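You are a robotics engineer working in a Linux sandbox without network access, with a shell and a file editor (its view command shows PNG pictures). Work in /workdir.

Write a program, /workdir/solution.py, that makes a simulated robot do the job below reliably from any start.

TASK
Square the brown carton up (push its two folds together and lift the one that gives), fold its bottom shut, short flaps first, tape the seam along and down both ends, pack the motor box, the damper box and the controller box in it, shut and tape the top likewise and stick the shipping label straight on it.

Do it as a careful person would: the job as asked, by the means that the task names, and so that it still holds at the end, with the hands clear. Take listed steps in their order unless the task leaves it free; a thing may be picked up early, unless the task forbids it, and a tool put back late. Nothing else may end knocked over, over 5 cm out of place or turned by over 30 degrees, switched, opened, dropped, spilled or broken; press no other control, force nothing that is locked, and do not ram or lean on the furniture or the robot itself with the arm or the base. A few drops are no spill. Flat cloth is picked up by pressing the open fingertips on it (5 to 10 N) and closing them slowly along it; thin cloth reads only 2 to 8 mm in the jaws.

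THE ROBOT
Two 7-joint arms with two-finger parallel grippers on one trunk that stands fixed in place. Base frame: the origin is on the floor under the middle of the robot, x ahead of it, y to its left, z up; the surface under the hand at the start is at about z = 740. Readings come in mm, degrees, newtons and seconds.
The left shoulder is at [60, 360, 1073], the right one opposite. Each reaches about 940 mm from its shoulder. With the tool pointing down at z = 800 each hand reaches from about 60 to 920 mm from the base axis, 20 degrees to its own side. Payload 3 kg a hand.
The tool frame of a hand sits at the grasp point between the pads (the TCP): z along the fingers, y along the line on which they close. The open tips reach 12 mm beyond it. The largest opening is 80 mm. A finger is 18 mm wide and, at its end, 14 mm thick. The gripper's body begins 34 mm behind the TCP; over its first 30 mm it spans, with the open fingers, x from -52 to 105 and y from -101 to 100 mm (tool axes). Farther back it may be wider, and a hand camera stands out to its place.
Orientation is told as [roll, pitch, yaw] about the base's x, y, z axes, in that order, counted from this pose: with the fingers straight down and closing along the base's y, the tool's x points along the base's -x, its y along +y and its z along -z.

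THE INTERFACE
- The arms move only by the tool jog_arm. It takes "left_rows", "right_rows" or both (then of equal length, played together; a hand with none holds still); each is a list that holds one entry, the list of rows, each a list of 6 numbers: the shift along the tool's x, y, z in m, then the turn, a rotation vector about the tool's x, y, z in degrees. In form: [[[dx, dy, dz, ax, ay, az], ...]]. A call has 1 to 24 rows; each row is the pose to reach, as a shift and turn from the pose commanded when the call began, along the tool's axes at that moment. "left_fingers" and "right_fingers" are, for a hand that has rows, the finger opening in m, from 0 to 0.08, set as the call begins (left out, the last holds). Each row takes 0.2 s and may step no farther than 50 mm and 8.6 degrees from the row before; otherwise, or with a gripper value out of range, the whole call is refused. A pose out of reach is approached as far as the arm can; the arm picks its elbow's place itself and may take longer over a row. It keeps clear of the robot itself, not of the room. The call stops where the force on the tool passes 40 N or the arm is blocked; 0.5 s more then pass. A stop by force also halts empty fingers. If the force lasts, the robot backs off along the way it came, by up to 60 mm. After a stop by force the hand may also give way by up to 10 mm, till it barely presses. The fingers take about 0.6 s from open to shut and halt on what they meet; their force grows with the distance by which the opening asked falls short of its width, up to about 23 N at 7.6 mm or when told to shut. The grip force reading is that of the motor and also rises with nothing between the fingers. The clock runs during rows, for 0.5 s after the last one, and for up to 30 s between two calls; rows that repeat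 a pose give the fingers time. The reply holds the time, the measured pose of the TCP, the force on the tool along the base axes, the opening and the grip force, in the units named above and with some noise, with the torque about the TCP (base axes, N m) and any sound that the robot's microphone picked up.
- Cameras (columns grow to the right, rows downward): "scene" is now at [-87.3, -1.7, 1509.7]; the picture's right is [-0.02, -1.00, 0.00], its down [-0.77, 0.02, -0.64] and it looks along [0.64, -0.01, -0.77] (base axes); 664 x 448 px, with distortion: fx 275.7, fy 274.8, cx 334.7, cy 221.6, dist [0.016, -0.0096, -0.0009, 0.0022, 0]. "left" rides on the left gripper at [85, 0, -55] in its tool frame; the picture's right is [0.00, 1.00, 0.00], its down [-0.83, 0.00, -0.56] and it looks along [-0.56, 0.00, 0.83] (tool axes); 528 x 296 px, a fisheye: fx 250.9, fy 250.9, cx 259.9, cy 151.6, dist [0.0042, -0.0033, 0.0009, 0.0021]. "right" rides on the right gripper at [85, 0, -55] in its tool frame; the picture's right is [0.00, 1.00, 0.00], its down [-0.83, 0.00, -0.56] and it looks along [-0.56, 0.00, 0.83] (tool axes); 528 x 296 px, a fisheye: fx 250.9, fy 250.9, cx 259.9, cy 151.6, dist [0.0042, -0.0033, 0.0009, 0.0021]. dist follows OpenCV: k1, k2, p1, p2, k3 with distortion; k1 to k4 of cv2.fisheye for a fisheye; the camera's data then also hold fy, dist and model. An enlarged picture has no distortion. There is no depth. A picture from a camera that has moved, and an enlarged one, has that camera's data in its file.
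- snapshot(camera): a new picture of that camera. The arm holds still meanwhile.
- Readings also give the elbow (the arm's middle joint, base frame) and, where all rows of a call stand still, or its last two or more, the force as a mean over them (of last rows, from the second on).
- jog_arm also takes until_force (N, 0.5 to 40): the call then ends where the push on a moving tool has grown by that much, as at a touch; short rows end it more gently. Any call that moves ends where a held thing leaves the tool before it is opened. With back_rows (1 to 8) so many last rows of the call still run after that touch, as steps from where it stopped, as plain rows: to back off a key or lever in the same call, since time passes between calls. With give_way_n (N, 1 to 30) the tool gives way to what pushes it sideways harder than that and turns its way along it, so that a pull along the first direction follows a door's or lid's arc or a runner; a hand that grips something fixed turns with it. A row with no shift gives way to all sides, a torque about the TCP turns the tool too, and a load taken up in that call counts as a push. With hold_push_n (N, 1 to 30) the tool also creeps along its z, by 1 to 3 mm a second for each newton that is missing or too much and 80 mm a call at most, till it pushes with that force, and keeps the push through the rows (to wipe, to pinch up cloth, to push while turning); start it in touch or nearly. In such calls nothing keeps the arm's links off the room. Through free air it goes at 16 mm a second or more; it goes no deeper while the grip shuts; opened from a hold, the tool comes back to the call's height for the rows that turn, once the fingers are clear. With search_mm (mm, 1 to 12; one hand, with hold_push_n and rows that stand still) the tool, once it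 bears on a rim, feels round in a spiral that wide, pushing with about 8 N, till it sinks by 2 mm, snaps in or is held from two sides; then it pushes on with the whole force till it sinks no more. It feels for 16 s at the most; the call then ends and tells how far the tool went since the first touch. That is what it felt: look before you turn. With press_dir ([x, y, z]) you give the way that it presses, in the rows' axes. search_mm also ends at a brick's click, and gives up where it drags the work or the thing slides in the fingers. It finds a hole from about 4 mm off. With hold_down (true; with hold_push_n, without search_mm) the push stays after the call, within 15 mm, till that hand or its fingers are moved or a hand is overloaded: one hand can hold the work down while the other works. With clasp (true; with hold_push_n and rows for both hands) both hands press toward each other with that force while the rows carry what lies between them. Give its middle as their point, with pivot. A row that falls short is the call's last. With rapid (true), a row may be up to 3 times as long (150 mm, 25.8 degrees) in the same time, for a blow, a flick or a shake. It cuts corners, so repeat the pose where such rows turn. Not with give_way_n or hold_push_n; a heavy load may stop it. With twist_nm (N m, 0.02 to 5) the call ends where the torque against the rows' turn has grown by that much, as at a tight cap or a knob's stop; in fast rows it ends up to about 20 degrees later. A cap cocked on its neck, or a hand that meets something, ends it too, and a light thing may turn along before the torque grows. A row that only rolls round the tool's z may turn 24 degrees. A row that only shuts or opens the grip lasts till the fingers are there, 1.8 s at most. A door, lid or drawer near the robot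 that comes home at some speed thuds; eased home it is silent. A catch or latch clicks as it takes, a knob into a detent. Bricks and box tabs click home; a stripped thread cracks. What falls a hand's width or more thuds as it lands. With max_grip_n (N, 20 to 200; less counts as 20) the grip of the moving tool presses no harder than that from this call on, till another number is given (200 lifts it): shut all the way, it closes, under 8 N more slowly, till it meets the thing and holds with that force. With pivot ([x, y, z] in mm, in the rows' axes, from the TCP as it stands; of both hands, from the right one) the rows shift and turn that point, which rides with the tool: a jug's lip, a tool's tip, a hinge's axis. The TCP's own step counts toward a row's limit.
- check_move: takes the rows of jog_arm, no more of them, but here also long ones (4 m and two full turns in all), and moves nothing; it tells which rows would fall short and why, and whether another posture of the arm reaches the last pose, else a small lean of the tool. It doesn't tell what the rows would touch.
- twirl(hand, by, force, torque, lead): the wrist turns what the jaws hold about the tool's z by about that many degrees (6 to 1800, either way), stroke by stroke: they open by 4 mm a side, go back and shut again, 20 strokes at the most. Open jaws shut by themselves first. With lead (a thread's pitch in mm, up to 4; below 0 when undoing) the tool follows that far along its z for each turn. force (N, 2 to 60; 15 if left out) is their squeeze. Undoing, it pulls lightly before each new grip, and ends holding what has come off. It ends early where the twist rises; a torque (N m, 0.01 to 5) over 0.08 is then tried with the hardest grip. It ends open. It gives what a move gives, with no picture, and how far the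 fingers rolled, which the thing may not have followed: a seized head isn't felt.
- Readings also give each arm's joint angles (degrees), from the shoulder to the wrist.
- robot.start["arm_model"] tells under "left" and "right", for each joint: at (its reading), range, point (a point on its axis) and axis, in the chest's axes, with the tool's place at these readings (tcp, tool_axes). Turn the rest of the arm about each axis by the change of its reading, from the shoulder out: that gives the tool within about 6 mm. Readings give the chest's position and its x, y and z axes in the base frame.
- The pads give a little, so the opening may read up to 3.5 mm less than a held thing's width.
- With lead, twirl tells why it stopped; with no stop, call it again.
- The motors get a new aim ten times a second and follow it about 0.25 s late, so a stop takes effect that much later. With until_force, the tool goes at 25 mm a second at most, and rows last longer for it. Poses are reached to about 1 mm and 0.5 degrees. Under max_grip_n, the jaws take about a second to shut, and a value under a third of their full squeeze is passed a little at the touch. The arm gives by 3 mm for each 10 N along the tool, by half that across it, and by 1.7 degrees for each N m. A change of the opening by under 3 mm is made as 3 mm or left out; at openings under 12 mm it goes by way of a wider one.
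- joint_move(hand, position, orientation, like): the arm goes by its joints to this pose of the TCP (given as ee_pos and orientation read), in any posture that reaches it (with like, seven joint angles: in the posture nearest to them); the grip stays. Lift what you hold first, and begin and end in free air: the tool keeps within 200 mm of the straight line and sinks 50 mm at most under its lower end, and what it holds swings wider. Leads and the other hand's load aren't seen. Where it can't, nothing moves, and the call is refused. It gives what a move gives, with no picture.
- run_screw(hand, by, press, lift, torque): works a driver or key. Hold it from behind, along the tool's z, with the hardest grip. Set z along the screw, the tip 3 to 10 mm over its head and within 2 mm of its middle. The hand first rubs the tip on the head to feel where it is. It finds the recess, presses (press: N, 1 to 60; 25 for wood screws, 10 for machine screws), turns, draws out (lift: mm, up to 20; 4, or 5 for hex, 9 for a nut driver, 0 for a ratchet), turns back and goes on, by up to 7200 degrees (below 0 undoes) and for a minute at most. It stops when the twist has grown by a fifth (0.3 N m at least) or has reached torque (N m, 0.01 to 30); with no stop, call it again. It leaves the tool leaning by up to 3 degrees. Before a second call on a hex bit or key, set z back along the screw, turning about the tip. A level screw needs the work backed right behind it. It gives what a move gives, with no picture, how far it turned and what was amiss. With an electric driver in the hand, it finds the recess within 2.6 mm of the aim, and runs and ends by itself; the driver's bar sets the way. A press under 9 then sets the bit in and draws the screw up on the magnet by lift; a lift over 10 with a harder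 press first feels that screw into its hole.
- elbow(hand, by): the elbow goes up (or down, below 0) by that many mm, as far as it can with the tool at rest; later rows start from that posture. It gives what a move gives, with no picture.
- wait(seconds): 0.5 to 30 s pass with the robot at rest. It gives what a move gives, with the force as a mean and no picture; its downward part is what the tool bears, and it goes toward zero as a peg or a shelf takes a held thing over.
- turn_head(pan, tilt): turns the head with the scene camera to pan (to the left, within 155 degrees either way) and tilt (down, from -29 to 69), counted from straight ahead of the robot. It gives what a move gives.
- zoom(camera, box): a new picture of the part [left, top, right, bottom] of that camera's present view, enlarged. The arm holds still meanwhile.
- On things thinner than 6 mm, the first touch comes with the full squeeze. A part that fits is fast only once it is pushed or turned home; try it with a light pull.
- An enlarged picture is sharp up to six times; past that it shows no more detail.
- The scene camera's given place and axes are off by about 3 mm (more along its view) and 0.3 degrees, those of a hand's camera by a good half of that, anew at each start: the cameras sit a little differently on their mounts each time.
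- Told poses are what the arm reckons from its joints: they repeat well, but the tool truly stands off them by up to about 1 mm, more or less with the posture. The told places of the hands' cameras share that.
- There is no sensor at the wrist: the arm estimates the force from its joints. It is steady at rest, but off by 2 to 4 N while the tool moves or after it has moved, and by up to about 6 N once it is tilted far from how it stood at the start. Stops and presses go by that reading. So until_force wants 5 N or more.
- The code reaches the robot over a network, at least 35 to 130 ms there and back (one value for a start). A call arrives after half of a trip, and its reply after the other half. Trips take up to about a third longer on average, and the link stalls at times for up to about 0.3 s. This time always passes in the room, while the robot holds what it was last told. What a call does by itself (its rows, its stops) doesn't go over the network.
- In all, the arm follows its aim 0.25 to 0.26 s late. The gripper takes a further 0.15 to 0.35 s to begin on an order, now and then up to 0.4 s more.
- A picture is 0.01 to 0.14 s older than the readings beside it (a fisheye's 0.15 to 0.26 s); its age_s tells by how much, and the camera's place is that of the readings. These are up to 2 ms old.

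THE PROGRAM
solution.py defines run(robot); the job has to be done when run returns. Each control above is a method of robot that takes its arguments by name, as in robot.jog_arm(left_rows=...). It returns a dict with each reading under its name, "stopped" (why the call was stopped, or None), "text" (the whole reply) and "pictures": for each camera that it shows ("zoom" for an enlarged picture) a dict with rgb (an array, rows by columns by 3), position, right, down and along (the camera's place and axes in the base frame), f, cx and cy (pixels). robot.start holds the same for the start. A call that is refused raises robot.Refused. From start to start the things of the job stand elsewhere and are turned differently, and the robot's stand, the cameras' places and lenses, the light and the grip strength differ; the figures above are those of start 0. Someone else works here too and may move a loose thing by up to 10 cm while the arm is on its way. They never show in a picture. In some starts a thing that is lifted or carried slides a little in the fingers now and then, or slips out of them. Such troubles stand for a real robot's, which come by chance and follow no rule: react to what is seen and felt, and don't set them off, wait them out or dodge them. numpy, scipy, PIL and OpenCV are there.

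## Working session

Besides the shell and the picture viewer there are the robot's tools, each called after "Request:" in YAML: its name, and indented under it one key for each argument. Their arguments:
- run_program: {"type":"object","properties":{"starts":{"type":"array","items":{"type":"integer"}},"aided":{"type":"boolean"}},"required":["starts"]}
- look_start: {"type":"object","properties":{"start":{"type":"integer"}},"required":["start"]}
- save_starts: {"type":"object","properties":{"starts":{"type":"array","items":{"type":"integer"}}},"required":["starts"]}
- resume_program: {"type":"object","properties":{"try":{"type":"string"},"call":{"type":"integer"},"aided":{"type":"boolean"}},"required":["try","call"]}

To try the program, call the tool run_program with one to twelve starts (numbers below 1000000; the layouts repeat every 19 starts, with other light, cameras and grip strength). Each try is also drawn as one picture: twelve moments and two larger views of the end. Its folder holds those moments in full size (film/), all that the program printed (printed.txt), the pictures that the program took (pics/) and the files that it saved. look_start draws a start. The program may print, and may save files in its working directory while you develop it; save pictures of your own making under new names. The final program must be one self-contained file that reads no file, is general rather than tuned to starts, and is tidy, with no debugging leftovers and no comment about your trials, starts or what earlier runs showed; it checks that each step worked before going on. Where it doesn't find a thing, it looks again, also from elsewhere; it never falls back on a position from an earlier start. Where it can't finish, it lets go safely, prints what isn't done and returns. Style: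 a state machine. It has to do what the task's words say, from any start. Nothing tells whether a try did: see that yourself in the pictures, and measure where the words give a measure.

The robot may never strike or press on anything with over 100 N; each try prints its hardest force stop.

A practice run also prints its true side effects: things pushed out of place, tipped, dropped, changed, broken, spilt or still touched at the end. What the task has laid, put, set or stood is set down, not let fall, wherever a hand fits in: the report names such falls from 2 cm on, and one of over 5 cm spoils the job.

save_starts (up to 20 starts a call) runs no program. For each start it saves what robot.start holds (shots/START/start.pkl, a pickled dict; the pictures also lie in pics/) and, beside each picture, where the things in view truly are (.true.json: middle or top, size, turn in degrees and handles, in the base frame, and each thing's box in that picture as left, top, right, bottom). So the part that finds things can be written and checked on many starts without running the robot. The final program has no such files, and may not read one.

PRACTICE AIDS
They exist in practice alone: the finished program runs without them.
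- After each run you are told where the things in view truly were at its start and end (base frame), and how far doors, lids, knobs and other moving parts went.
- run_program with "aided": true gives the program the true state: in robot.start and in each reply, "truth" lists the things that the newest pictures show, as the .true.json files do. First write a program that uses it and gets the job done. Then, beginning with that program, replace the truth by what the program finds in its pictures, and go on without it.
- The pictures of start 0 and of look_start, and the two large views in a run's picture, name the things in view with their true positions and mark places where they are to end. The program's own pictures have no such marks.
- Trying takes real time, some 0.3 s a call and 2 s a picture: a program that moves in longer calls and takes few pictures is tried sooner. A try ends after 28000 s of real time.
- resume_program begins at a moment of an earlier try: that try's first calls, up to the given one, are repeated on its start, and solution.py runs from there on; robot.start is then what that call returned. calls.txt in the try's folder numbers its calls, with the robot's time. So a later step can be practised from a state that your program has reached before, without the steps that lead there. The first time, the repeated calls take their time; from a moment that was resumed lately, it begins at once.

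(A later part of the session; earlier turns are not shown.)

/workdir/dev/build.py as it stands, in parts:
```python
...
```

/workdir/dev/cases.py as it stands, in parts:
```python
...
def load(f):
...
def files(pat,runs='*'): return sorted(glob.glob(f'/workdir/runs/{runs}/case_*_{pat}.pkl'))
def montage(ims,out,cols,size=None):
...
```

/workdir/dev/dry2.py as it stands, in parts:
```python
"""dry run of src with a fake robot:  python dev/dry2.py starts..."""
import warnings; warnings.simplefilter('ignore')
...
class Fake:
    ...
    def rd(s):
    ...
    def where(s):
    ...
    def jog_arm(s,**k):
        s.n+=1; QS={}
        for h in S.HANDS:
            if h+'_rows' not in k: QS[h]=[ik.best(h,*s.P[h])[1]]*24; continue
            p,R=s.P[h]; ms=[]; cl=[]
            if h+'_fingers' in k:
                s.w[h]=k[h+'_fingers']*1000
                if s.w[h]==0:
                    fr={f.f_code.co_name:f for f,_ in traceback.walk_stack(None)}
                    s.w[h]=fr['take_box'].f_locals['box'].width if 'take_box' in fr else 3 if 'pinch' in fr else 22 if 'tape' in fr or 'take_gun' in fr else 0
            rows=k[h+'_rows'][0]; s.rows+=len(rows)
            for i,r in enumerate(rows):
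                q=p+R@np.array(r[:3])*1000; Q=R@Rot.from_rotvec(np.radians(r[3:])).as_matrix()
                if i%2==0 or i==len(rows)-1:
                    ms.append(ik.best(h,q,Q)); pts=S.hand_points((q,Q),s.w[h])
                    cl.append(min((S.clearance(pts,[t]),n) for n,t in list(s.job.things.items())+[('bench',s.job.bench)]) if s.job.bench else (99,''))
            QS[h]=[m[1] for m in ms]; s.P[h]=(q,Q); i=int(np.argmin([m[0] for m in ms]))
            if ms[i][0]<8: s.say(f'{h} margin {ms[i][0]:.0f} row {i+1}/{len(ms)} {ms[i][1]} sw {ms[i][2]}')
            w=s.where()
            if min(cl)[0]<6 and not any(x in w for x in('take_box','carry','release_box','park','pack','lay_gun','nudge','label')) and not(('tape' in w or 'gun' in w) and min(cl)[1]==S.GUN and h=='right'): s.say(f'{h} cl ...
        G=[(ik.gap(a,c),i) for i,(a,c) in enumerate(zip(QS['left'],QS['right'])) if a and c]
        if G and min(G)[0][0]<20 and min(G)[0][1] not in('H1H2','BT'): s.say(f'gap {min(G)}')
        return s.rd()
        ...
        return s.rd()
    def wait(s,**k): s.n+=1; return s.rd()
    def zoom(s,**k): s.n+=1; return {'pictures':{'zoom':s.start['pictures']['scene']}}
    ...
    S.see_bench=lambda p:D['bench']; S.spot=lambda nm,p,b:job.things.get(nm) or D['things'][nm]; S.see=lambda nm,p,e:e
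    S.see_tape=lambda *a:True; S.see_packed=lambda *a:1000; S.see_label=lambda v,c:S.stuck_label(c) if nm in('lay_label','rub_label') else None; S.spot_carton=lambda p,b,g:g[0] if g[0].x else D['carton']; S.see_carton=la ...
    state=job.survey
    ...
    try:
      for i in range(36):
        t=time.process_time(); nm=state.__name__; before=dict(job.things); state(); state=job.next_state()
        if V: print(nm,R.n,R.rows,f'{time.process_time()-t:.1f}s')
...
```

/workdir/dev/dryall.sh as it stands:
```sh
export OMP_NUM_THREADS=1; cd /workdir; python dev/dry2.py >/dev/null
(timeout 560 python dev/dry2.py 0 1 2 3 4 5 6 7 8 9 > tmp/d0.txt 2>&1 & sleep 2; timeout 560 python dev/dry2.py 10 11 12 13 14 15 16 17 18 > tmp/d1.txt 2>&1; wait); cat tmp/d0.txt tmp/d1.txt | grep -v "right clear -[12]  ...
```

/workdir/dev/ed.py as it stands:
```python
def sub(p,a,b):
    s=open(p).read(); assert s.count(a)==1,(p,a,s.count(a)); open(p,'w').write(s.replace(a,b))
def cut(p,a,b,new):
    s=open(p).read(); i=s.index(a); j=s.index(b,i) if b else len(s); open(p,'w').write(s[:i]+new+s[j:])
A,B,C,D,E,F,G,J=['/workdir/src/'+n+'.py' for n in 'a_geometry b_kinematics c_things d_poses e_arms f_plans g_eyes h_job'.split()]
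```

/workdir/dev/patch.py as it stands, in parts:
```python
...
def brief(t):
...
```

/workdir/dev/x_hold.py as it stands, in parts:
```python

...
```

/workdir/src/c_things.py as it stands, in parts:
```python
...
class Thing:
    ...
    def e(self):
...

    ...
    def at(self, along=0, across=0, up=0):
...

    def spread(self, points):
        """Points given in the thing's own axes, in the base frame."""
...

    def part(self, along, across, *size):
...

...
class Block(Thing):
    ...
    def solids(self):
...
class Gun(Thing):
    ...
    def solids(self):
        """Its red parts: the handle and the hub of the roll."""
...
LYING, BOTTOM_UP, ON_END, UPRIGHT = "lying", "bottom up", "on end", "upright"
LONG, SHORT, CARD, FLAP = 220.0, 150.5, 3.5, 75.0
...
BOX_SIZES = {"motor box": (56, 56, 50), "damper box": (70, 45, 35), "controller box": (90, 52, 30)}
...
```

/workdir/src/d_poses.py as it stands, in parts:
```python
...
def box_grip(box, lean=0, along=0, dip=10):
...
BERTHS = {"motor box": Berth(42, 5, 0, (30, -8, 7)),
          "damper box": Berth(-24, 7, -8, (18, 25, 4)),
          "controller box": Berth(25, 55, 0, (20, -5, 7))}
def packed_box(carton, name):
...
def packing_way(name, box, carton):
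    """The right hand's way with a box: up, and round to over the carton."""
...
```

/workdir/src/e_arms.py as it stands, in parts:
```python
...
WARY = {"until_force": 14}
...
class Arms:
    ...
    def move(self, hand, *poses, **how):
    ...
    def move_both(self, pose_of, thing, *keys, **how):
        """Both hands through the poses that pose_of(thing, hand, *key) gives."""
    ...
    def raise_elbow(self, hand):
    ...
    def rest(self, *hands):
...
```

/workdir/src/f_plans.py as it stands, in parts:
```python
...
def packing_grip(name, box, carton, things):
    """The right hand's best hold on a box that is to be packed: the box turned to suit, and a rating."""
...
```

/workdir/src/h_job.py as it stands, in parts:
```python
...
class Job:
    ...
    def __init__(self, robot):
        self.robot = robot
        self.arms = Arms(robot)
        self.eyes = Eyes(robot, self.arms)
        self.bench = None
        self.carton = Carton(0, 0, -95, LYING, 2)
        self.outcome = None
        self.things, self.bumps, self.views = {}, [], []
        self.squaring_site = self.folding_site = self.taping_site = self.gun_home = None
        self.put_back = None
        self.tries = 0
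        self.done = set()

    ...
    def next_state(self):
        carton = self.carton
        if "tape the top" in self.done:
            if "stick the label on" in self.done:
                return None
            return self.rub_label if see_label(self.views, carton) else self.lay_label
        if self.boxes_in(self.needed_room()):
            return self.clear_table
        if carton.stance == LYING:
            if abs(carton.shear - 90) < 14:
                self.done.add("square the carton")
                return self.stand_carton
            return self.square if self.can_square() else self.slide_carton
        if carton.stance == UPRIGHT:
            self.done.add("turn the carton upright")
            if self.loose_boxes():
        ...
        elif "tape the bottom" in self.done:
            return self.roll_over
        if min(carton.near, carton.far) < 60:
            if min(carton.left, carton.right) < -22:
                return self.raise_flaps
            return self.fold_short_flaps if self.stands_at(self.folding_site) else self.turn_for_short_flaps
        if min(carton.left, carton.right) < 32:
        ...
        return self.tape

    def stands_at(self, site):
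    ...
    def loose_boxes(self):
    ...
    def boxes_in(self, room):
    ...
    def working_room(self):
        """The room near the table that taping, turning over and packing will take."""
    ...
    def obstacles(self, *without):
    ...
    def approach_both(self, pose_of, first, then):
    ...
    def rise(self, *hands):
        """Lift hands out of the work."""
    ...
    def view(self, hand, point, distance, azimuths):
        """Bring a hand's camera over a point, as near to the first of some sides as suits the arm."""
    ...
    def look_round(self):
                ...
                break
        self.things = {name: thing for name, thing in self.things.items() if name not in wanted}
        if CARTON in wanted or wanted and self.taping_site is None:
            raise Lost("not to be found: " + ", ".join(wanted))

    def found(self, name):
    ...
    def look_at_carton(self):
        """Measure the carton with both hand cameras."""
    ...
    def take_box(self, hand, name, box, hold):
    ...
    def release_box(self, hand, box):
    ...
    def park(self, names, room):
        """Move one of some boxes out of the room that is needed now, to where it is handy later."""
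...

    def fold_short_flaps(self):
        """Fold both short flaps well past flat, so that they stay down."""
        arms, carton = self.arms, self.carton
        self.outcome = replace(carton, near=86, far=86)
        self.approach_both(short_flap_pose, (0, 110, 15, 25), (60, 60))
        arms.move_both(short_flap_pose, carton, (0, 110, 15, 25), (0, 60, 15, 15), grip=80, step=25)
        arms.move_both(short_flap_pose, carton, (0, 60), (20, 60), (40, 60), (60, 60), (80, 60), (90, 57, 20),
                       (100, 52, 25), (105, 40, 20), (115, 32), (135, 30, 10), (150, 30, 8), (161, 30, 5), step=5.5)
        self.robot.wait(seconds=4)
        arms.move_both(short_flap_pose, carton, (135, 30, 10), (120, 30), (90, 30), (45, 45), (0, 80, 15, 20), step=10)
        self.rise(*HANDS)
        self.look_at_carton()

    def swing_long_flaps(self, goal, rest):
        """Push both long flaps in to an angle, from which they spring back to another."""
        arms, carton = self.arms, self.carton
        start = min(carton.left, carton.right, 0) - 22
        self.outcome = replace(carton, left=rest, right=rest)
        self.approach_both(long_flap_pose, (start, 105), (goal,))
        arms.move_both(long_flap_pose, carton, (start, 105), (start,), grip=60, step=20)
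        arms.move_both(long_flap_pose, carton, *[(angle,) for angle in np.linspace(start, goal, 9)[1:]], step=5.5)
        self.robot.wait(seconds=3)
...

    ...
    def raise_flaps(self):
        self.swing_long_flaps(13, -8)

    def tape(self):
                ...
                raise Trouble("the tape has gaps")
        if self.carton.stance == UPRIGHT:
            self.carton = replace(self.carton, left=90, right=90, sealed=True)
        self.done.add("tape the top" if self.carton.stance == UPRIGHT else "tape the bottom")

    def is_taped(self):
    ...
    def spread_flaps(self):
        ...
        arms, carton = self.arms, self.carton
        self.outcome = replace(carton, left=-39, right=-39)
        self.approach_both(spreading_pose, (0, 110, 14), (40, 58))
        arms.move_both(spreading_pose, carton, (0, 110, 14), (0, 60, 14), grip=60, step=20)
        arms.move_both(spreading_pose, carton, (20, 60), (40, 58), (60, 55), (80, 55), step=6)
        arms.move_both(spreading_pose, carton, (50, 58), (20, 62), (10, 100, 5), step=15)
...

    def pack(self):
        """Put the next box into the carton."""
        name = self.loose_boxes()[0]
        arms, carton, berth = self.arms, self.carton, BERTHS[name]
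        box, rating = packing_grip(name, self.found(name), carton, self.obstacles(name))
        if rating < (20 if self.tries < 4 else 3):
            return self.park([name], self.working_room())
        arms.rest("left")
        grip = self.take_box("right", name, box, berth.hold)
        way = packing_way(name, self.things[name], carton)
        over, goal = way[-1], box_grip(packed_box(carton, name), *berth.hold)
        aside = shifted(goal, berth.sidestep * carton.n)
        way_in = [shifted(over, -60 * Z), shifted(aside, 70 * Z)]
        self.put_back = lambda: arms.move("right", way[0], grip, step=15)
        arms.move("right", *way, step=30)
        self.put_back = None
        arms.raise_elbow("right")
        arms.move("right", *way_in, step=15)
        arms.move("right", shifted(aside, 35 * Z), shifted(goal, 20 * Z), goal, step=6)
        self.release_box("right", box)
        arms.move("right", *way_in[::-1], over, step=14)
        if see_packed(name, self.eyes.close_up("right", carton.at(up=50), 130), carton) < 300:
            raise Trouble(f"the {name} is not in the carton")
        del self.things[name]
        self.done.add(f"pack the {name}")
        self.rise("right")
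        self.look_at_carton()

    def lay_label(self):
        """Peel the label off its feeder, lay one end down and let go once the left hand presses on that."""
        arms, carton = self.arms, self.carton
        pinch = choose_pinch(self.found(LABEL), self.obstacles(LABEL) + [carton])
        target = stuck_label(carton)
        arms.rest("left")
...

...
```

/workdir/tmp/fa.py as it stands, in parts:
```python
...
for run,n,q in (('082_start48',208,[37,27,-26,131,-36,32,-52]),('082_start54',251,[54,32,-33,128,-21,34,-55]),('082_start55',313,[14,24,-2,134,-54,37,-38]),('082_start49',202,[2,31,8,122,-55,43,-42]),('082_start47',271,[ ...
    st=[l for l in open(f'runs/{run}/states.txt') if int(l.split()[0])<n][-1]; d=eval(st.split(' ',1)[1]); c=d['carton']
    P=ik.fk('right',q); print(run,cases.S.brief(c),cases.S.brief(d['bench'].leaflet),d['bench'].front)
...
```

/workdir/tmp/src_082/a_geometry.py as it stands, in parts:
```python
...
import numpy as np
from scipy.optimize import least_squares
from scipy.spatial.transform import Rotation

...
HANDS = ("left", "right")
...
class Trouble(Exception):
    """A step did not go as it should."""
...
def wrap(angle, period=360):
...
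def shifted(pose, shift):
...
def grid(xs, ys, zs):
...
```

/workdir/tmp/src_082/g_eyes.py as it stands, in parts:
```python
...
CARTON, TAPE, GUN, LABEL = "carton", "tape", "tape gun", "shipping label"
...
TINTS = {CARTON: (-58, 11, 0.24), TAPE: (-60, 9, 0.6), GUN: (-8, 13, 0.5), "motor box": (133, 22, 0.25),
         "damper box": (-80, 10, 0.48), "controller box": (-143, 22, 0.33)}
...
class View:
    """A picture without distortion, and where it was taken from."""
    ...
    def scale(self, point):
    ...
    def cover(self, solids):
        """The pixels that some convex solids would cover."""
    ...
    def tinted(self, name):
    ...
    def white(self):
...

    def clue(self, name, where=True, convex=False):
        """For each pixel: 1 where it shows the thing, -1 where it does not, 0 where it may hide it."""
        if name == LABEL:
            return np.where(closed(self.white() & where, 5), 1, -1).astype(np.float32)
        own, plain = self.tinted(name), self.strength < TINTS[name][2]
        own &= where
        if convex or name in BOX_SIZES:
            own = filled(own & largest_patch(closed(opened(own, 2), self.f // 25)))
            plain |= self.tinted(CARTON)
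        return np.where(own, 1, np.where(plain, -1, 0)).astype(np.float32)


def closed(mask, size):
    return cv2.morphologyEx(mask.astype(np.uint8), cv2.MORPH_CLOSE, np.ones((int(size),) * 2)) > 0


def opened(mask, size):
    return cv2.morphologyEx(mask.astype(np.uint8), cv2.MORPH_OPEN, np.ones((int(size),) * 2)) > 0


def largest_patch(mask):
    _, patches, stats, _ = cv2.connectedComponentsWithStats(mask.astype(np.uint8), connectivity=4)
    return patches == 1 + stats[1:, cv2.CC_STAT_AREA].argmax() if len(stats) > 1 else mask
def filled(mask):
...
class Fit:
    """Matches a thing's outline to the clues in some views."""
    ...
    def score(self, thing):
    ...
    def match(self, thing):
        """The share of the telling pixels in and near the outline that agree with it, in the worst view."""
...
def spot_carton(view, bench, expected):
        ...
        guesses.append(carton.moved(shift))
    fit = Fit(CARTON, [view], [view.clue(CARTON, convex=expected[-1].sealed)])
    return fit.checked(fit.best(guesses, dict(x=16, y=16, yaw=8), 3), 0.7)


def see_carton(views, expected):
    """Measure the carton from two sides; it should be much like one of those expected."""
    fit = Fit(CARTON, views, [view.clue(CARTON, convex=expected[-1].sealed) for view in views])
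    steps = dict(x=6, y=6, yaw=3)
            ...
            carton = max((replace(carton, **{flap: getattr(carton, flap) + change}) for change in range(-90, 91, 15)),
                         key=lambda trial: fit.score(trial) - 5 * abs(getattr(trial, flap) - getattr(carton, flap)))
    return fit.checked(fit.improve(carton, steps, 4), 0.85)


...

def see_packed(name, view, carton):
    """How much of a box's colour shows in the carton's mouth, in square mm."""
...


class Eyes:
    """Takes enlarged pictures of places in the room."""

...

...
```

```bash
cd /workdir && for r in runs/08[12]*; do awk '/^== /{s=$2} s=="raise_flaps"&&/see_carton|true C/{printf "%s ", $0} END{print ""}' $r/moves.txt | sed 's/  */ /g' ; done | grep . | cut -c1-220; cat > tmp/v1.py <<'E'
import sys; sys.path[:0]=['dev','tmp']
from cases import *; from all import *
ims=[]
for f in files('see_carton','082_start55')[-2:]+files('see_carton','082_start45')[-0:0]:
    c=load(f); views=[View(p,p['table_tint']) for p in c['pics']]; ex=c['args'][0]
    print(f,[S.brief(e) for e in ex],S.brief(c['true']))
    fit=Fit(CARTON,views); print('true match',fit.match(c['true']))
    Fit.checked=lambda s,t,l:(print('match',s.match(t),S.brief(t)),t)[1]
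    r=see_carton(views,ex)
    for v,p,cl in zip(views,c['pics'],fit.clues):
        im=p['rgb'].copy(); cv2.drawContours(im,cv2.findContours(v.cover(r.solids()),0,1)[0],-1,(0,255,0),1); ims+= [im,((cl+1)*127).astype(np.uint8)]
montage(ims,'tmp/v.png',4,(400,400))
E
python tmp/v1.py
```

```text
 see_carton C(498.1 -155.5 8.0 upright 93.0 0.0 0.0 0 0) 0.7s true C(498.5 -159.0 8.0 upright 92.5 -0.3 1.1 0.2 -0.0) 
 see_carton C(629.4 -238.9 6.9 upright 93.0 -0.5 3.5 0 0) 0.6s true C(628.0 -240.0 7.0 upright 92.5 -0.7 1.7 0.1 0.0) 
 see_carton C(633.0 -278.9 4.1 upright 94.2 5.5 6.5 0 0) 0.7s true C(631.5 -279.5 4.0 upright 92.5 1.0 0.2 0.0 0.0) 
 see_carton C(571.1 -100.4 7.2 upright 94.0 3.5 4.0 0 0 False) 0.7s true C(571.0 -99.5 7.0 upright 92.5 1.0 1.2 0.0 0.0 False) 
 see_carton C(567.7 -114.8 7.4 upright 91.2 5.0 5.0 0 0 False) 0.7s true C(566.5 -114.0 7.0 upright 92.5 1.8 -0.6 0.0 0.0 False) 
 see_carton C(630.1 -277.8 3.9 upright 93.2 1.5 3.5 0 0 False) 0.7s true C(630.5 -279.5 4.0 upright 92.5 -0.9 2.2 0.0 0.0 False) 
 see_carton C(549.8 -203.8 9.1 upright 91.8 -0.5 0.0 0 0 False) 0.7s true C(550.0 -201.5 9.0 upright 92.5 0.7 -0.7 -0.8 -0.0 False) 
 see_carton C(528.4 -273.2 8.4 upright 91.0 1.0 8.5 0 0 False) 0.7s true C(528.5 -275.0 8.0 upright 92.5 -1.2 4.0 0.0 0.0 False) 
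/workdir/runs/082_start55/case_422_see_carton.pkl ['C(529.5 -280.0 -35.0 upright 92.5 1.0 7.0 0 0 False)', 'C(493.7 -235.0 -37.2 upright 92.5 1.0 7.0 0 0 False)'] C(530.0 -280.5 -35.0 upright 92.5 -1.2 3.6 0.8 1.3 False)
true match 0.8268615036471749
match 0.8493835633226304 C(530.1 -277.0 -35.7 upright 92.5 2.5 6.5 0 0 False)
/workdir/runs/082_start55/case_429_see_carton.pkl ['C(528.9 -279.0 -35.0 upright 92.5 1.0 7.0 0 0 False)'] C(530.0 -280.5 -35.0 upright 92.5 -1.2 3.6 0.8 1.3 False)
true match 0.8265372794811606
match 0.8481787875046302 C(529.7 -277.5 -35.0 upright 92.5 2.0 7.5 0 0 False)
```

View /workdir/tmp/v.png

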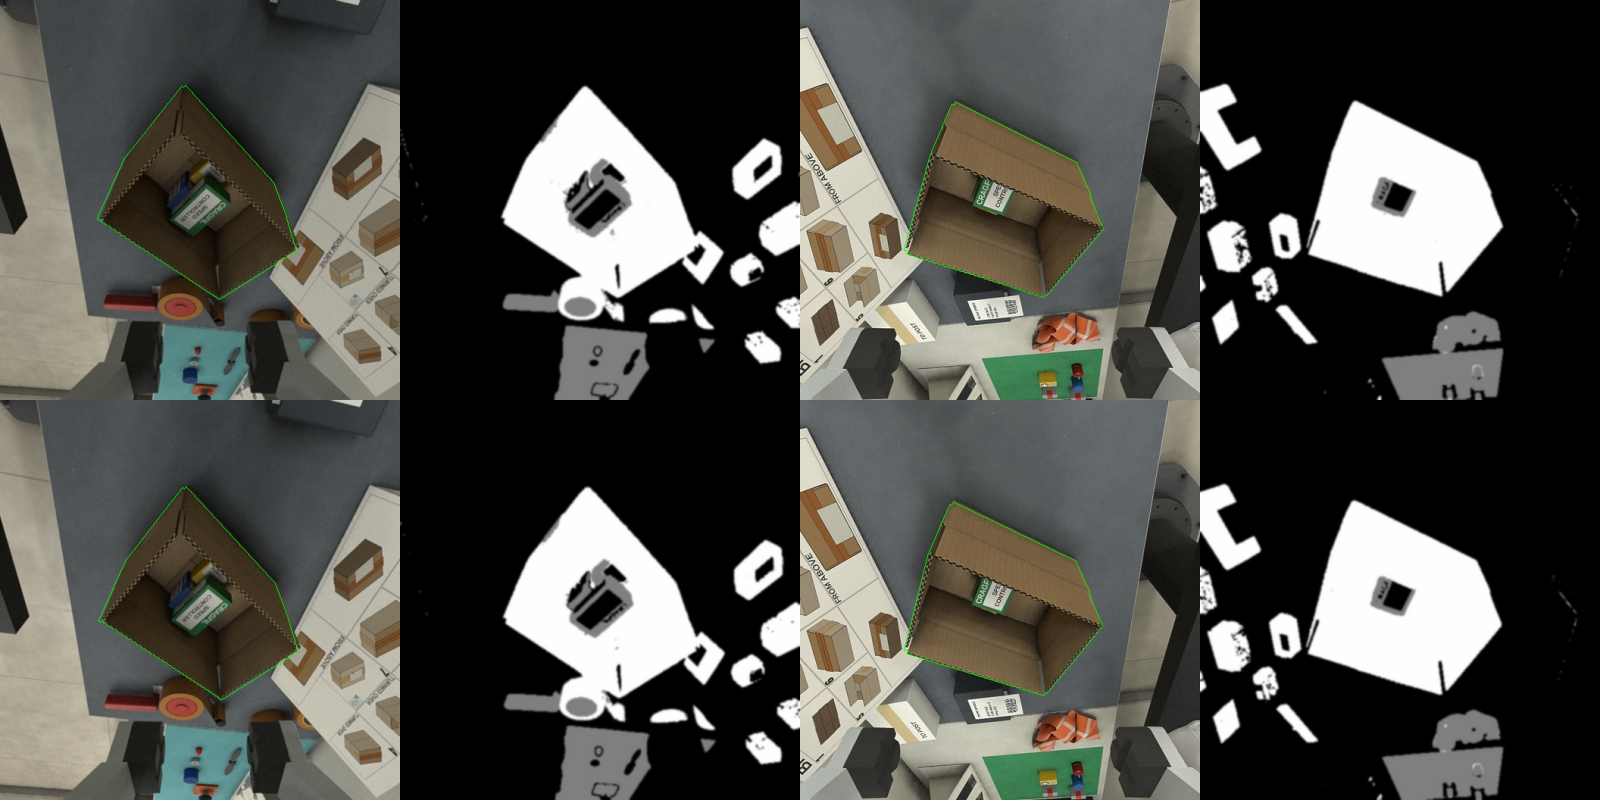

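```bash
cd /workdir && cat > tmp/e2.py <<'E'
import sys; sys.path[:0]=['dev']
from ed import *
cut(G,'''    def clue(self, name''','''def closed(''','''    def clue(self, name, where=True, convex=False):
        """For each pixel: 1 where it shows the thing, -1 where it does not, 0 where it may hide it."""
        if name == LABEL:
            return np.where(closed(self.white() & where, 5), 1, -1).astype(np.float32)
        own, plain = self.tinted(name), self.strength < TINTS[name][2]
        own &= where
        if convex or name in BOX_SIZES:
            own = filled(own & largest_patch(closed(opened(own, 2), self.f // 25)))
            plain |= self.tinted(CARTON)
        return np.where(own, 1, np.where(plain, -1, 0)).astype(np.float32)

    def carton_clue(self, expected):
        """Tape may be on the carton or on a roll beside it; what is packed or stuck on is part of the carton."""
        clue = self.clue(CARTON, convex=expected.sealed)
        if expected.stance == UPRIGHT:
            clue[binary_fill_holes(clue > 0)] = 1
        if not expected.sealed:
            clue[opened(self.tinted(TAPE), 5)] = 0
        return clue


''')
sub(A,'from scipy.optimize import least_squares\n','from scipy.ndimage import binary_fill_holes\n')
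sub(G,'fit = Fit(CARTON, [view], [view.clue(CARTON, convex=expected[-1].sealed)])','fit = Fit(CARTON, [view], [view.carton_clue(expected[-1])])')
sub(G,'[view.clue(CARTON, convex=expected[-1].sealed) for view in views])','[view.carton_clue(expected[-1]) for view in views])')
sub(G,'fit.score(trial) - 5 * abs','fit.score(trial) - 8 * abs')
E
python tmp/e2.py; cat > tmp/v2.py <<'E'
import sys; sys.path[:0]=['dev','tmp']
from cases import *; from all import *
import pickle
from multiprocessing import Pool
def one(f):
    c=load(f); views=[View(p,p['table_tint']) for p in c['pics']]; ex=c['args'][0]; out=[]
    Fit.checked=lambda s,t,l:(out.append(s.match(t)),t)[1]
    return f,see_carton(views,ex),c['true'],out[0],ex
if __name__=='__main__':
    fs=[f for r in sys.argv[1:] for f in files('see_carton',r)]
    with Pool(2) as p: R=p.map(one,fs)
    pickle.dump(R,open('tmp/v2.pkl','wb')); by={}
    for f,r,t,m,ex in R:
        if not t: continue
        d=(r.at()-t.at()); e=[d@t.e,d@t.n,wrap(r.yaw-t.yaw,180),r.shear-t.shear]+[min(getattr(r,k),90)-min(getattr(t,k),90) for k in('left','right','near','far')]
        key=t.stance+(' sealed' if r.sealed else '' if t.stance in(LYING,ON_END) else ' short' if t.near>45 and t.left<30 else ' shut' if t.near>45 else ' open')
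        by.setdefault(key,[]).append(e+[m])
        if m<0.87 or max(abs(e[0]),abs(e[1]))>7 or abs(e[2])>3 or max(map(abs,e[4:]))>25: print(f[14:-15],round(m,2),S.brief(r),S.brief(t))
    for k,v in by.items(): v=np.array(v); print(k,len(v),'mean',v.mean(0)[:8],'sd',v.std(0)[:8],'match',v[:,8].min().round(2))
E
OMP_NUM_THREADS=1 python tmp/v2.py '082*' '081*' 2>&1 | cut -c1-200
```

```text
082_start45/case_137 0.95 C(498.3 -71.8 -72.8 bottom up 89.2 2.0 2.0 101 26 False) C(498.5 -72.5 -73.0 bottom up 88.8 1.3 1.2 97.9 96.8 False)
082_start45/case_149 0.95 C(497.6 -71.8 -72.4 bottom up 89.2 2.0 2.0 101 26 False) C(497.0 -72.5 -72.0 bottom up 88.7 1.3 1.2 97.9 97.5 False)
082_start45/case_161 0.95 C(497.6 -71.4 -71.8 bottom up 89.2 3.0 1.5 101 26 False) C(496.5 -72.0 -72.0 bottom up 89.1 1.3 1.2 97.9 97.5 False)
082_start45/case_173 0.95 C(498.3 -69.9 -70.7 bottom up 88.8 3.0 1.5 101 26 False) C(497.0 -71.5 -71.0 bottom up 88.9 1.3 1.2 97.9 97.8 False)
082_start45/case_185 0.95 C(496.8 -69.5 -70.3 bottom up 88.8 3.0 1.5 101 26 False) C(495.0 -70.5 -70.0 bottom up 88.6 1.3 1.2 97.9 97.8 False)
082_start45/case_197 0.96 C(495.3 -69.5 -69.8 bottom up 89.8 3.0 1.5 101 26 False) C(494.0 -70.5 -70.0 bottom up 88.9 1.3 1.2 97.9 98.0 False)
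082_start45/case_210 0.95 C(501.3 -77.8 -75.0 bottom up 87.8 3.0 1.5 101 26 False) C(500.0 -78.5 -75.0 bottom up 87.4 1.2 1.2 97.8 97.9 False)
082_start51/case_119 0.94 C(725.0 -426.0 19.6 bottom up 84.0 -4.5 3.0 86 26 False) C(725.5 -424.5 19.0 bottom up 84.3 -1.4 0.1 0.3 25.4 False)
082_start51/case_126 0.94 C(725.8 -427.2 20.1 bottom up 83.5 -4.5 4.0 86 26 False) C(725.5 -424.5 19.0 bottom up 84.3 -1.4 0.1 0.3 25.4 False)
082_start51/case_133 0.94 C(724.4 -426.5 19.3 bottom up 84.5 -4.0 4.0 86 26 False) C(725.5 -424.5 19.0 bottom up 84.3 -1.4 0.1 0.3 25.4 False)
082_start53/case_205 0.0 C(556.0 -391.4 87.5 bottom up -1.2 180.0 180 165 180 False) C(163.5 -332.0 57.0 upright 92.6 0 0 0 0 False)
081_start39/case_516 0.8 C(498.9 -157.6 20.1 upright 93.2 90.0 90.0 90 90 False) C(500.0 -159.5 20.0 upright 92.4 90.4 90.3 93.6 92.3 False)
081_start44/case_452 0.79 C(629.4 -240.0 9.6 upright 93.8 79.5 89.0 90 90 False) C(628.0 -241.0 9.0 upright 92.5 90.3 90.3 93.3 90.8 False)
081_start44/case_459 0.79 C(628.1 -240.4 9.3 upright 93.5 81.5 93.0 90 90 False) C(628.0 -241.0 9.0 upright 92.5 90.3 90.3 93.3 90.8 False)
081_start44/case_466 0.8 C(628.3 -241.3 9.4 upright 93.2 81.0 93.0 90 90 False) C(628.0 -241.0 9.0 upright 92.5 90.3 90.3 93.3 90.8 False)
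081_start44/case_473 0.8 C(628.7 -241.2 9.2 upright 93.2 84.0 91.5 90 90 False) C(628.0 -241.0 9.0 upright 92.5 90.3 90.3 93.3 90.8 False)
081_start46/case_415 0.79 C(633.0 -281.1 4.2 upright 93.8 86.0 92.0 90 90 False) C(630.5 -281.0 4.0 upright 92.3 90.3 90.3 92.2 93.4 False)
081_start46/case_422 0.79 C(633.0 -280.6 4.2 upright 93.8 86.5 95.0 90 90 False) C(630.5 -281.0 4.0 upright 92.3 90.3 90.3 92.2 93.4 False)
081_start46/case_429 0.79 C(632.6 -280.7 4.1 upright 93.2 86.0 92.0 90 90 False) C(630.5 -281.0 4.0 upright 92.3 90.3 90.3 92.2 93.4 False)
081_start46/case_436 0.79 C(632.4 -280.6 4.2 upright 93.8 84.0 93.0 90 90 False) C(630.5 -281.0 4.0 upright 92.3 90.3 90.3 92.2 93.4 False)
lying 57 mean [-0.5  0.1 -0.1  0.1  0.   0.   0.   0. ] sd [1.3 1.  0.4 0.3 0.  0.  0.  0. ] match 0.95
bottom up open 21 mean [-0.3  0.8 -0.2  0.8 -0.2  1.4 12.2  0.1] sd [ 1.1  1.8  0.6  0.7  1.4  1.5 30.   0.2] match 0.94
bottom up short 41 mean [  0.1   0.5   0.1   0.3   0.9   0.6  -2.4 -14.1] sd [ 0.9  1.2  0.6  0.9  1.   1.2  1.9 22.6] match 0.95
bottom up shut 49 mean [ 0.3 -0.2  0.3 -0.6  1.7  0.5 -0.8 -1.8] sd [0.8 1.9 0.5 1.  3.  2.4 1.6 2. ] match 0.94
on end 12 mean [-0.2  1.1  0.1  0.   0.   0.   0.   0. ] sd [0.9 1.5 0.9 0.  0.  0.  0.  0. ] match 0.93
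upright open 80 mean [ 2.2 -4.   0.4 -1.   1.5  2.1  1.1  1.1] sd [18.2 40.2  3.4 10.5 10.1 10.1 10.  10. ] match 0.0
upright short 14 mean [ 0.4  0.4 -0.4  0.3  0.8  1.3 -4.  -4. ] sd [1.1 1.1 0.6 0.5 1.5 1.4 0.  0. ] match 0.94
upright shut 25 mean [ 0.6  0.4  0.3  0.3 -1.2  0.7 -1.1 -1.1] sd [1.1 1.  0.3 1.1 5.3 1.7 1.8 1.8] match 0.79
upright sealed 8 mean [0.7 0.7 0.5 0.1 0.  0.  0.  0. ] sd [0.8 0.8 0.2 0.7 0.  0.  0.  0. ] match 0.95
```

```bash
cd /workdir && cat > tmp/v3.py <<'E'
import sys; sys.path[:0]=['dev','tmp']
from cases import *; from all import *
import pickle
rows={}
for f,r,t,m,ex in pickle.load(open('tmp/v2.pkl','rb')):
    if not t or t.stance not in(BOTTOM_UP,UPRIGHT) or t.left>30 or m<0.8: continue
    c=load(f); views=[View(p,p['table_tint']) for p in c['pics']]; fit=Fit(CARTON,views,[v.carton_clue(r) for v in views])
    r=replace(r,near=t.near,far=t.far); s=fit.score(r)
    k=(t.stance,'folded' if t.near>45 else 'open','fsite' if t.yaw<-25 else 'tsite')
    rows.setdefault(k,[]).append([round(s-fit.score(replace(r,**{n:0 if getattr(t,n)>45 else 90}))) for n in('near','far')])
for k,v in rows.items(): v=np.array(v); print(k,len(v),'near',np.sort(v[:,0])[[0,1,2,len(v)//2]],'far',np.sort(v[:,1])[[0,1,2,len(v)//2]])
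E
python tmp/v3.py; grep -A1 see_carton runs/082_start45/moves.txt | sed -n '16,22p' | cut -c1-150
```

```text
('bottom up', 'open', 'fsite') 18 near [5001 5562 5667 5972] far [4482 4671 4725 5100]
('bottom up', 'folded', 'fsite') 25 near [4508 4573 4639 5886] far [2822 3246 3527 4393]
('bottom up', 'folded', 'tsite') 16 near [3264 3282 3577 4033] far [4859 5324 5697 6455]
('upright', 'open', 'tsite') 68 near [1193 1206 1269 2563] far [3601 4184 4301 5672]
('upright', 'open', 'fsite') 11 near [2286 2451 2479 2669] far [3633 3777 3825 4021]
('upright', 'folded', 'fsite') 7 near [3392 3438 3449 3461] far [3697 4450 4522 4657]
('upright', 'folded', 'tsite') 7 near [3321 3414 3506 3529] far [5065 5156 5209 5507]
('bottom up', 'open', 'tsite') 3 near [-420 -341    4 -341] far [1946 2041 2092 2041]
    see_carton  C(499.5 -72.9 -74.6 bottom up 89.8 2.0 1.5 86 26 False) 0.7s
      true C(500.0 -74.0 -74.0 bottom up 89.7 1.4 0.4 91.9 93.9 False)
--
    see_carton  C(499.1 -72.5 -73.5 bottom up 89.2 2.0 2.5 101 26 False) 0.8s
      true C(499.0 -73.5 -74.0 bottom up 88.8 1.3 1.2 97.4 95.6 False)
--
    see_carton  C(498.7 -71.8 -72.6 bottom up 89.2 2.0 2.0 101 26 False) 0.8s
```

```bash
cd /workdir && cat > tmp/v4.py <<'E'
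import sys; sys.path[:0]=['dev','tmp']
from cases import *; from all import *
import pickle,re
rows={}
for f,r,t,m,ex in pickle.load(open('tmp/v2.pkl','rb')):
    if not t or t.stance!=UPRIGHT or t.left>-25 or m<0.8: continue
    n=int(re.search(r'case_(\d+)',f)[1]); run=f[:f.rindex('/')]
    done=[l for l in open(run+'/states.txt') if int(l.split()[0])>=n]
    if not done: continue
    done=done[0]
    c=load(f); views=[View(p,p['table_tint']) for p in c['pics']]
    ins=[f"'pack the {name}'" in done for name in BOX_SIZES]
    for i,name in enumerate(BOX_SIZES):
        rows.setdefault((name,ins[i],sum(ins)),[]).append(round(max(see_packed(name,v,r) for v in views)))
for k,v in sorted(rows.items()): print(k,sorted(v))
E
python tmp/v4.py
```

```text
('controller box', False, 0) [0, 0, 0, 0, 0, 0, 0, 0, 0, 0, 0, 0, 0, 0, 0, 0, 0, 0, 0, 0]
('controller box', False, 1) [0, 0, 0, 0, 0, 0, 0, 0, 0, 0, 0, 0]
('controller box', False, 2) [0, 0, 0, 0, 0, 0, 0, 0]
('controller box', True, 3) [2196, 2215, 2219, 2291, 2305, 2310, 2395, 2429]
('damper box', False, 0) [0, 0, 0, 0, 0, 0, 0, 0, 0, 0, 0, 0, 0, 0, 0, 0, 0, 0, 0, 0]
('damper box', False, 1) [0, 0, 0, 0, 0, 0, 0, 0, 0, 0, 0, 0]
('damper box', True, 2) [1058, 1111, 1116, 1118, 1120, 1162, 1194, 1333]
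('damper box', True, 3) [231, 263, 300, 347, 374, 399, 576, 617]
('motor box', False, 0) [0, 0, 0, 0, 0, 0, 0, 0, 0, 0, 0, 0, 0, 0, 0, 0, 0, 1897, 1907, 1910]
('motor box', True, 1) [747, 1808, 1818, 1819, 1869, 1882, 1900, 1921, 1963, 1996, 2019, 2382]
('motor box', True, 2) [787, 1103, 1124, 1129, 1137, 1221, 1371, 2364]
('motor box', True, 3) [0, 0, 14, 14, 46, 48, 101, 143]
```

```bash
cd /workdir && cat > tmp/e3.py <<'E'
import sys; sys.path[:0]=['dev']
from ed import *
cut(G,'def see_packed(','class Eyes','''def see_packed(name, views, carton):
    """Whether a few square centimetres of a box's colour show in the carton's mouth."""
    mouth = carton.part(0, 0, LONG, SHORT, 0, carton.rim).solids()
    return any((opened(view.tinted(name), 3) * view.cover(mouth)).sum() > 300 * view.scale(carton.at(up=50)) ** 2
               for view in views)


''')
cut(J,'    def pack(self):','    def lay_label','''    def pack(self):
        """Put the next box into the carton, unless it is seen to be there. First move it if there is no room for the hand."""
        name = self.loose_boxes()[0]
        if not see_packed(name, self.views, self.carton):
            box, rating = packing_grip(name, self.found(name), self.carton, self.obstacles(name))
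            if rating < (20 if self.tries < 4 else 3):
                return self.park([name], self.working_room())
            self.put_in(name, box)
            self.look_at_carton()
            if not see_packed(name, self.views, self.carton):
                raise Trouble(f"the {name} is not in the carton")
        self.things.pop(name, None)
        self.done.add(f"pack the {name}")

    def put_in(self, name, box):
        arms, carton, berth = self.arms, self.carton, BERTHS[name]
        arms.rest("left")
        grip = self.take_box("right", name, box, berth.hold)
        way = packing_way(name, self.things[name], carton)
        over, goal = way[-1], box_grip(packed_box(carton, name), *berth.hold)
        aside = shifted(goal, berth.sidestep * carton.n)
        way_in = [shifted(over, -60 * Z), shifted(aside, 70 * Z)]
        self.put_back = lambda: arms.move("right", way[0], grip, step=15)
        arms.move("right", *way, step=30)
        self.put_back = None
        arms.raise_elbow("right")
        arms.move("right", *way_in, step=15)
        arms.move("right", shifted(aside, 35 * Z), shifted(goal, 20 * Z), goal, step=6)
        self.release_box("right", box)
        arms.move("right", *way_in[::-1], over, step=14)
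        self.rise("right")

''')
sub(J,'''        self.things = {name: thing for name, thing in self.things.items() if name not in wanted}
''','''        if self.carton.stance == UPRIGHT:
            wanted += self.boxes_in(self.carton.spread(grid(range(-80, 81, 20), (-40, 0, 40), (10,))))
        self.things = {name: thing for name, thing in self.things.items() if name not in wanted}
''')
sub(J,'''        if min(carton.near, carton.far) < 60:
''','''        if min(carton.near, carton.far) < 60:
            if self.jammed or max(carton.left, carton.right) > 7:
                return self.spread_flaps if self.stands_at(self.taping_site) else self.turn_for_long_flaps
''')
sub(J,'''        self.tries = 0
''','''        self.tries, self.jammed = 0, False
''')
cut(J,'    def fold_short_flaps','    def swing_long_flaps','''    def fold_short_flaps(self):
        """Fold both short flaps well past flat, so that they stay down. They jam on a long flap that leans in."""
        arms, carton = self.arms, self.carton
        self.approach_both(short_flap_pose, (0, 110, 15, 25), (60, 60))
        arms.move_both(short_flap_pose, carton, (0, 110, 15, 25), grip=80, step=25)
        arms.move_both(short_flap_pose, carton, (0, 60, 15, 15), step=10, mode=WARY)
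        self.jammed = True
        arms.move_both(short_flap_pose, carton, (0, 60), (20, 60), (40, 60), step=5, mode=WARY)
        self.jammed = False
        arms.move_both(short_flap_pose, carton, (60, 60), (80, 60), (90, 57, 20), (100, 52, 25), (105, 40, 20),
                       (115, 32), (135, 30, 10), (150, 30, 8), (161, 30, 5), step=5.5)
        self.robot.wait(seconds=4)
        self.carton = replace(carton, near=86, far=86)
        arms.move_both(short_flap_pose, carton, (135, 30, 10), (120, 30), (90, 30), (45, 45), (0, 80, 15, 20), step=10)
        self.rise(*HANDS)
        self.look_at_carton()

''')
sub(J,'''        arms.move_both(long_flap_pose, carton, (start, 105), (start,), grip=60, step=20)
''','''        arms.move_both(long_flap_pose, carton, (start, 105), grip=60, step=20)
        arms.move_both(long_flap_pose, carton, (start,), step=10, mode=WARY)
''')
sub(J,'self.swing_long_flaps(13, -8)','self.swing_long_flaps(6, -7)')
cut(J,'''        self.outcome = replace(carton, left=-39''','''        arms.move_both(spreading_pose, carton, (20, 60)''','''        start = -np.clip(max(carton.left, carton.right), 0, 20)
        self.outcome, self.jammed = replace(carton, left=-39, right=-39), False
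        self.approach_both(spreading_pose, (start, 110, 14), (40, 58))
        arms.move_both(spreading_pose, carton, (start, 110, 14), grip=60, step=20)
        arms.move_both(spreading_pose, carton, (start, 60, 14), step=10, mode=WARY)
''')
sub('dev/dry2.py','S.see_packed=lambda *a:1000;',"S.see_packed=lambda *a:R.packed;")
sub('dev/dry2.py',"    def wait(s,**k)","    def elbow(s,**k): s.n+=1; s.packed=True; return s.rd()\n    def wait(s,**k)")
sub('dev/dry2.py',"t=time.process_time(); nm=","R.packed=False; t=time.process_time(); nm=")
sub('dev/dry2.py',"'tape' in fr or 'take_gun' in fr","'take_gun' in fr")
sub('dev/dry2.py',"'park','pack',","'park','pack','put_in',")
sub('dev/dry2.py',"for i in range(36):","for i in range(40):\n        job.tries=1+sum(1 for _ in ()) if i==0 else (job.tries+1 if state.__name__==nm and len(job.done)==nd else 1); nd=len(job.done)")
E
python tmp/e3.py; bash dev/dryall.sh; cat tmp/d.txt | uniq | grep -v "slide C" | grep -v "clear_table carry" | head -120
```

```text
== 0
== 1
    tape:1693 lay_tape:1768 right clear 3 bench
    roll_over:1788 left margin -27 row 1/4 [-30, 70, 83, 154, -10, -60, 25] sw 69
== 2
    slow survey 17
== 3
    stand_carton:1613 left clear -1 bench
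== 4
== 5
    pack carry con r 582,103,-95 -> 578,104,-135
== 6
    nudge controller box [-60.  -0.   0.]
== 7
    roll_over:1792 left clear 5 shipping label
    pack carry dam r 424,312,-85 -> 420,295,-90
    pack:1817 approach:1306 right JM margin (6.923202480506067, [62, 56, 2, 37, -10, 103, -28], 2) [ 420.1  269.5 1019. ]
== 8
== 9
    nudge controller box [-75.   0.   0.]
== 10
== 11
    pack carry con r 602,39,-180 -> 587,9,-135
    nudge damper box [0. 0. 0.]
    nudge damper box [-39. -46.   0.]
    nudge controller box [21. 21.  0.]
    nudge damper box [0. 0. 0.]
    pack carry con r 608,31,-135 -> 602,24,180
== 12
    slow survey 15
    nudge controller box [0. 0. 0.]
    nudge controller box [-58. -16.   0.]
    lay_label:1871 gap ((12, 'AB', 'H1H2'), 0)
    lay_label:1872 gap ((18, 'AB', 'H1H2'), 0)
== 13
    nudge controller box [-42.  15.   0.]
== 14
    nudge controller box [-25. -16.   0.]
== 15
== 16
    nudge damper box [  0. -30.   0.]
== 17
    slow survey 16
== 18
    slow survey 16
    slow clear_table 25
    square:1581 left margin 6 row 5/5 [6, -44, 1, 168, 12, 54, -76] sw -1
    tape:1693 lay_tape:1768 right clear 3 bench
```

```bash
cd /workdir && grep -h "ratings" tmp/d0.txt tmp/d1.txt | sed 's/.*-> //' | cut -c1-130; python dev/build.py blind dev/x_hold.py
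```

```text
C(502.0 -20 -75 lying  C(567.0 -120 -35 botto C(567.0 -120 25 bottom 14.2s ratings [32, 31, 19]
C(481.0 -60 -75 lying  C(486.0 -180 -35 botto C(486.0 -180 25 bottom 13.8s ratings [32, 31, 12]
C(425.4 -193.8 -91.0 l C(532.7 -240 -35 botto C(532.7 -240 20 bottom 16.4s ratings [12, 34, 18]
C(621.2 -260 -85 lying C(606.2 -280 -35 botto C(606.2 -280 15 bottom 4.7s ratings [39, 38, 24]
C(548.0 -60 -85 lying  C(573.0 -100 -35 botto C(573.0 -100 25 bottom 10.4s ratings [35, 29, 20]
C(507.7 -140 -85 lying C(552.7 -280 -35 botto C(552.7 -280 15 bottom 10.3s ratings [30, 40, 20]
C(622.6 -240 -85 lying C(627.6 -260 -45 botto C(627.6 -260 10 bottom 3.2s ratings [39, 33, 21]
C(455.1 -20 -75 lying  C(520.1 -80 -75 bottom C(520.1 -80 25 bottom  12.9s ratings [29, 24, 9]
C(645.3 -220 -85 lying C(630.3 -240 -45 botto C(630.3 -240 10 bottom 4.0s ratings [40, 34, 21]
C(525.0 0 -75 lying 2  C(550.0 -120 -35 botto C(550.0 -120 25 bottom 11.0s ratings [32, 29, 17]
C(516.8 -260 -95 lying C(561.8 -280 -35 botto C(561.8 -280 15 bottom 14.3s ratings [27, 39, 21]
C(587.2 -260 -95 lying C(592.2 -240 -35 botto C(592.2 -240 20 bottom 6.4s ratings [38, 38, 25]
C(550.3 -200 -95 lying C(595.3 -240 -35 botto C(595.3 -240 20 bottom 15.3s ratings [29, 39, 25]
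C(581.2 -260 -95 lying C(606.2 -280 -35 botto C(606.2 -280 15 bottom 5.8s ratings [35, 38, 24]
C(604.7 -200 -85 lying C(629.7 -240 -45 botto C(629.7 -240 10 bottom 3.5s ratings [38, 34, 21]
C(578.1 -140 -85 lying C(583.1 -240 -35 botto C(583.1 -240 20 bottom 7.0s ratings [38, 39, 24]
C(510.6 -100 -85 lying C(555.6 -200 -35 botto C(555.6 -200 20 bottom 10.0s ratings [31, 35, 18]
C(470.5 -240 -95 lying C(535.5 -280 -35 botto C(535.5 -280 15 bottom 15.8s ratings [17, 39, 17]
C(441.0 0 -75 lying 2  C(486.0 -140 -35 botto C(486.0 -140 25 bottom 15.8s ratings [27, 25, 7]
```

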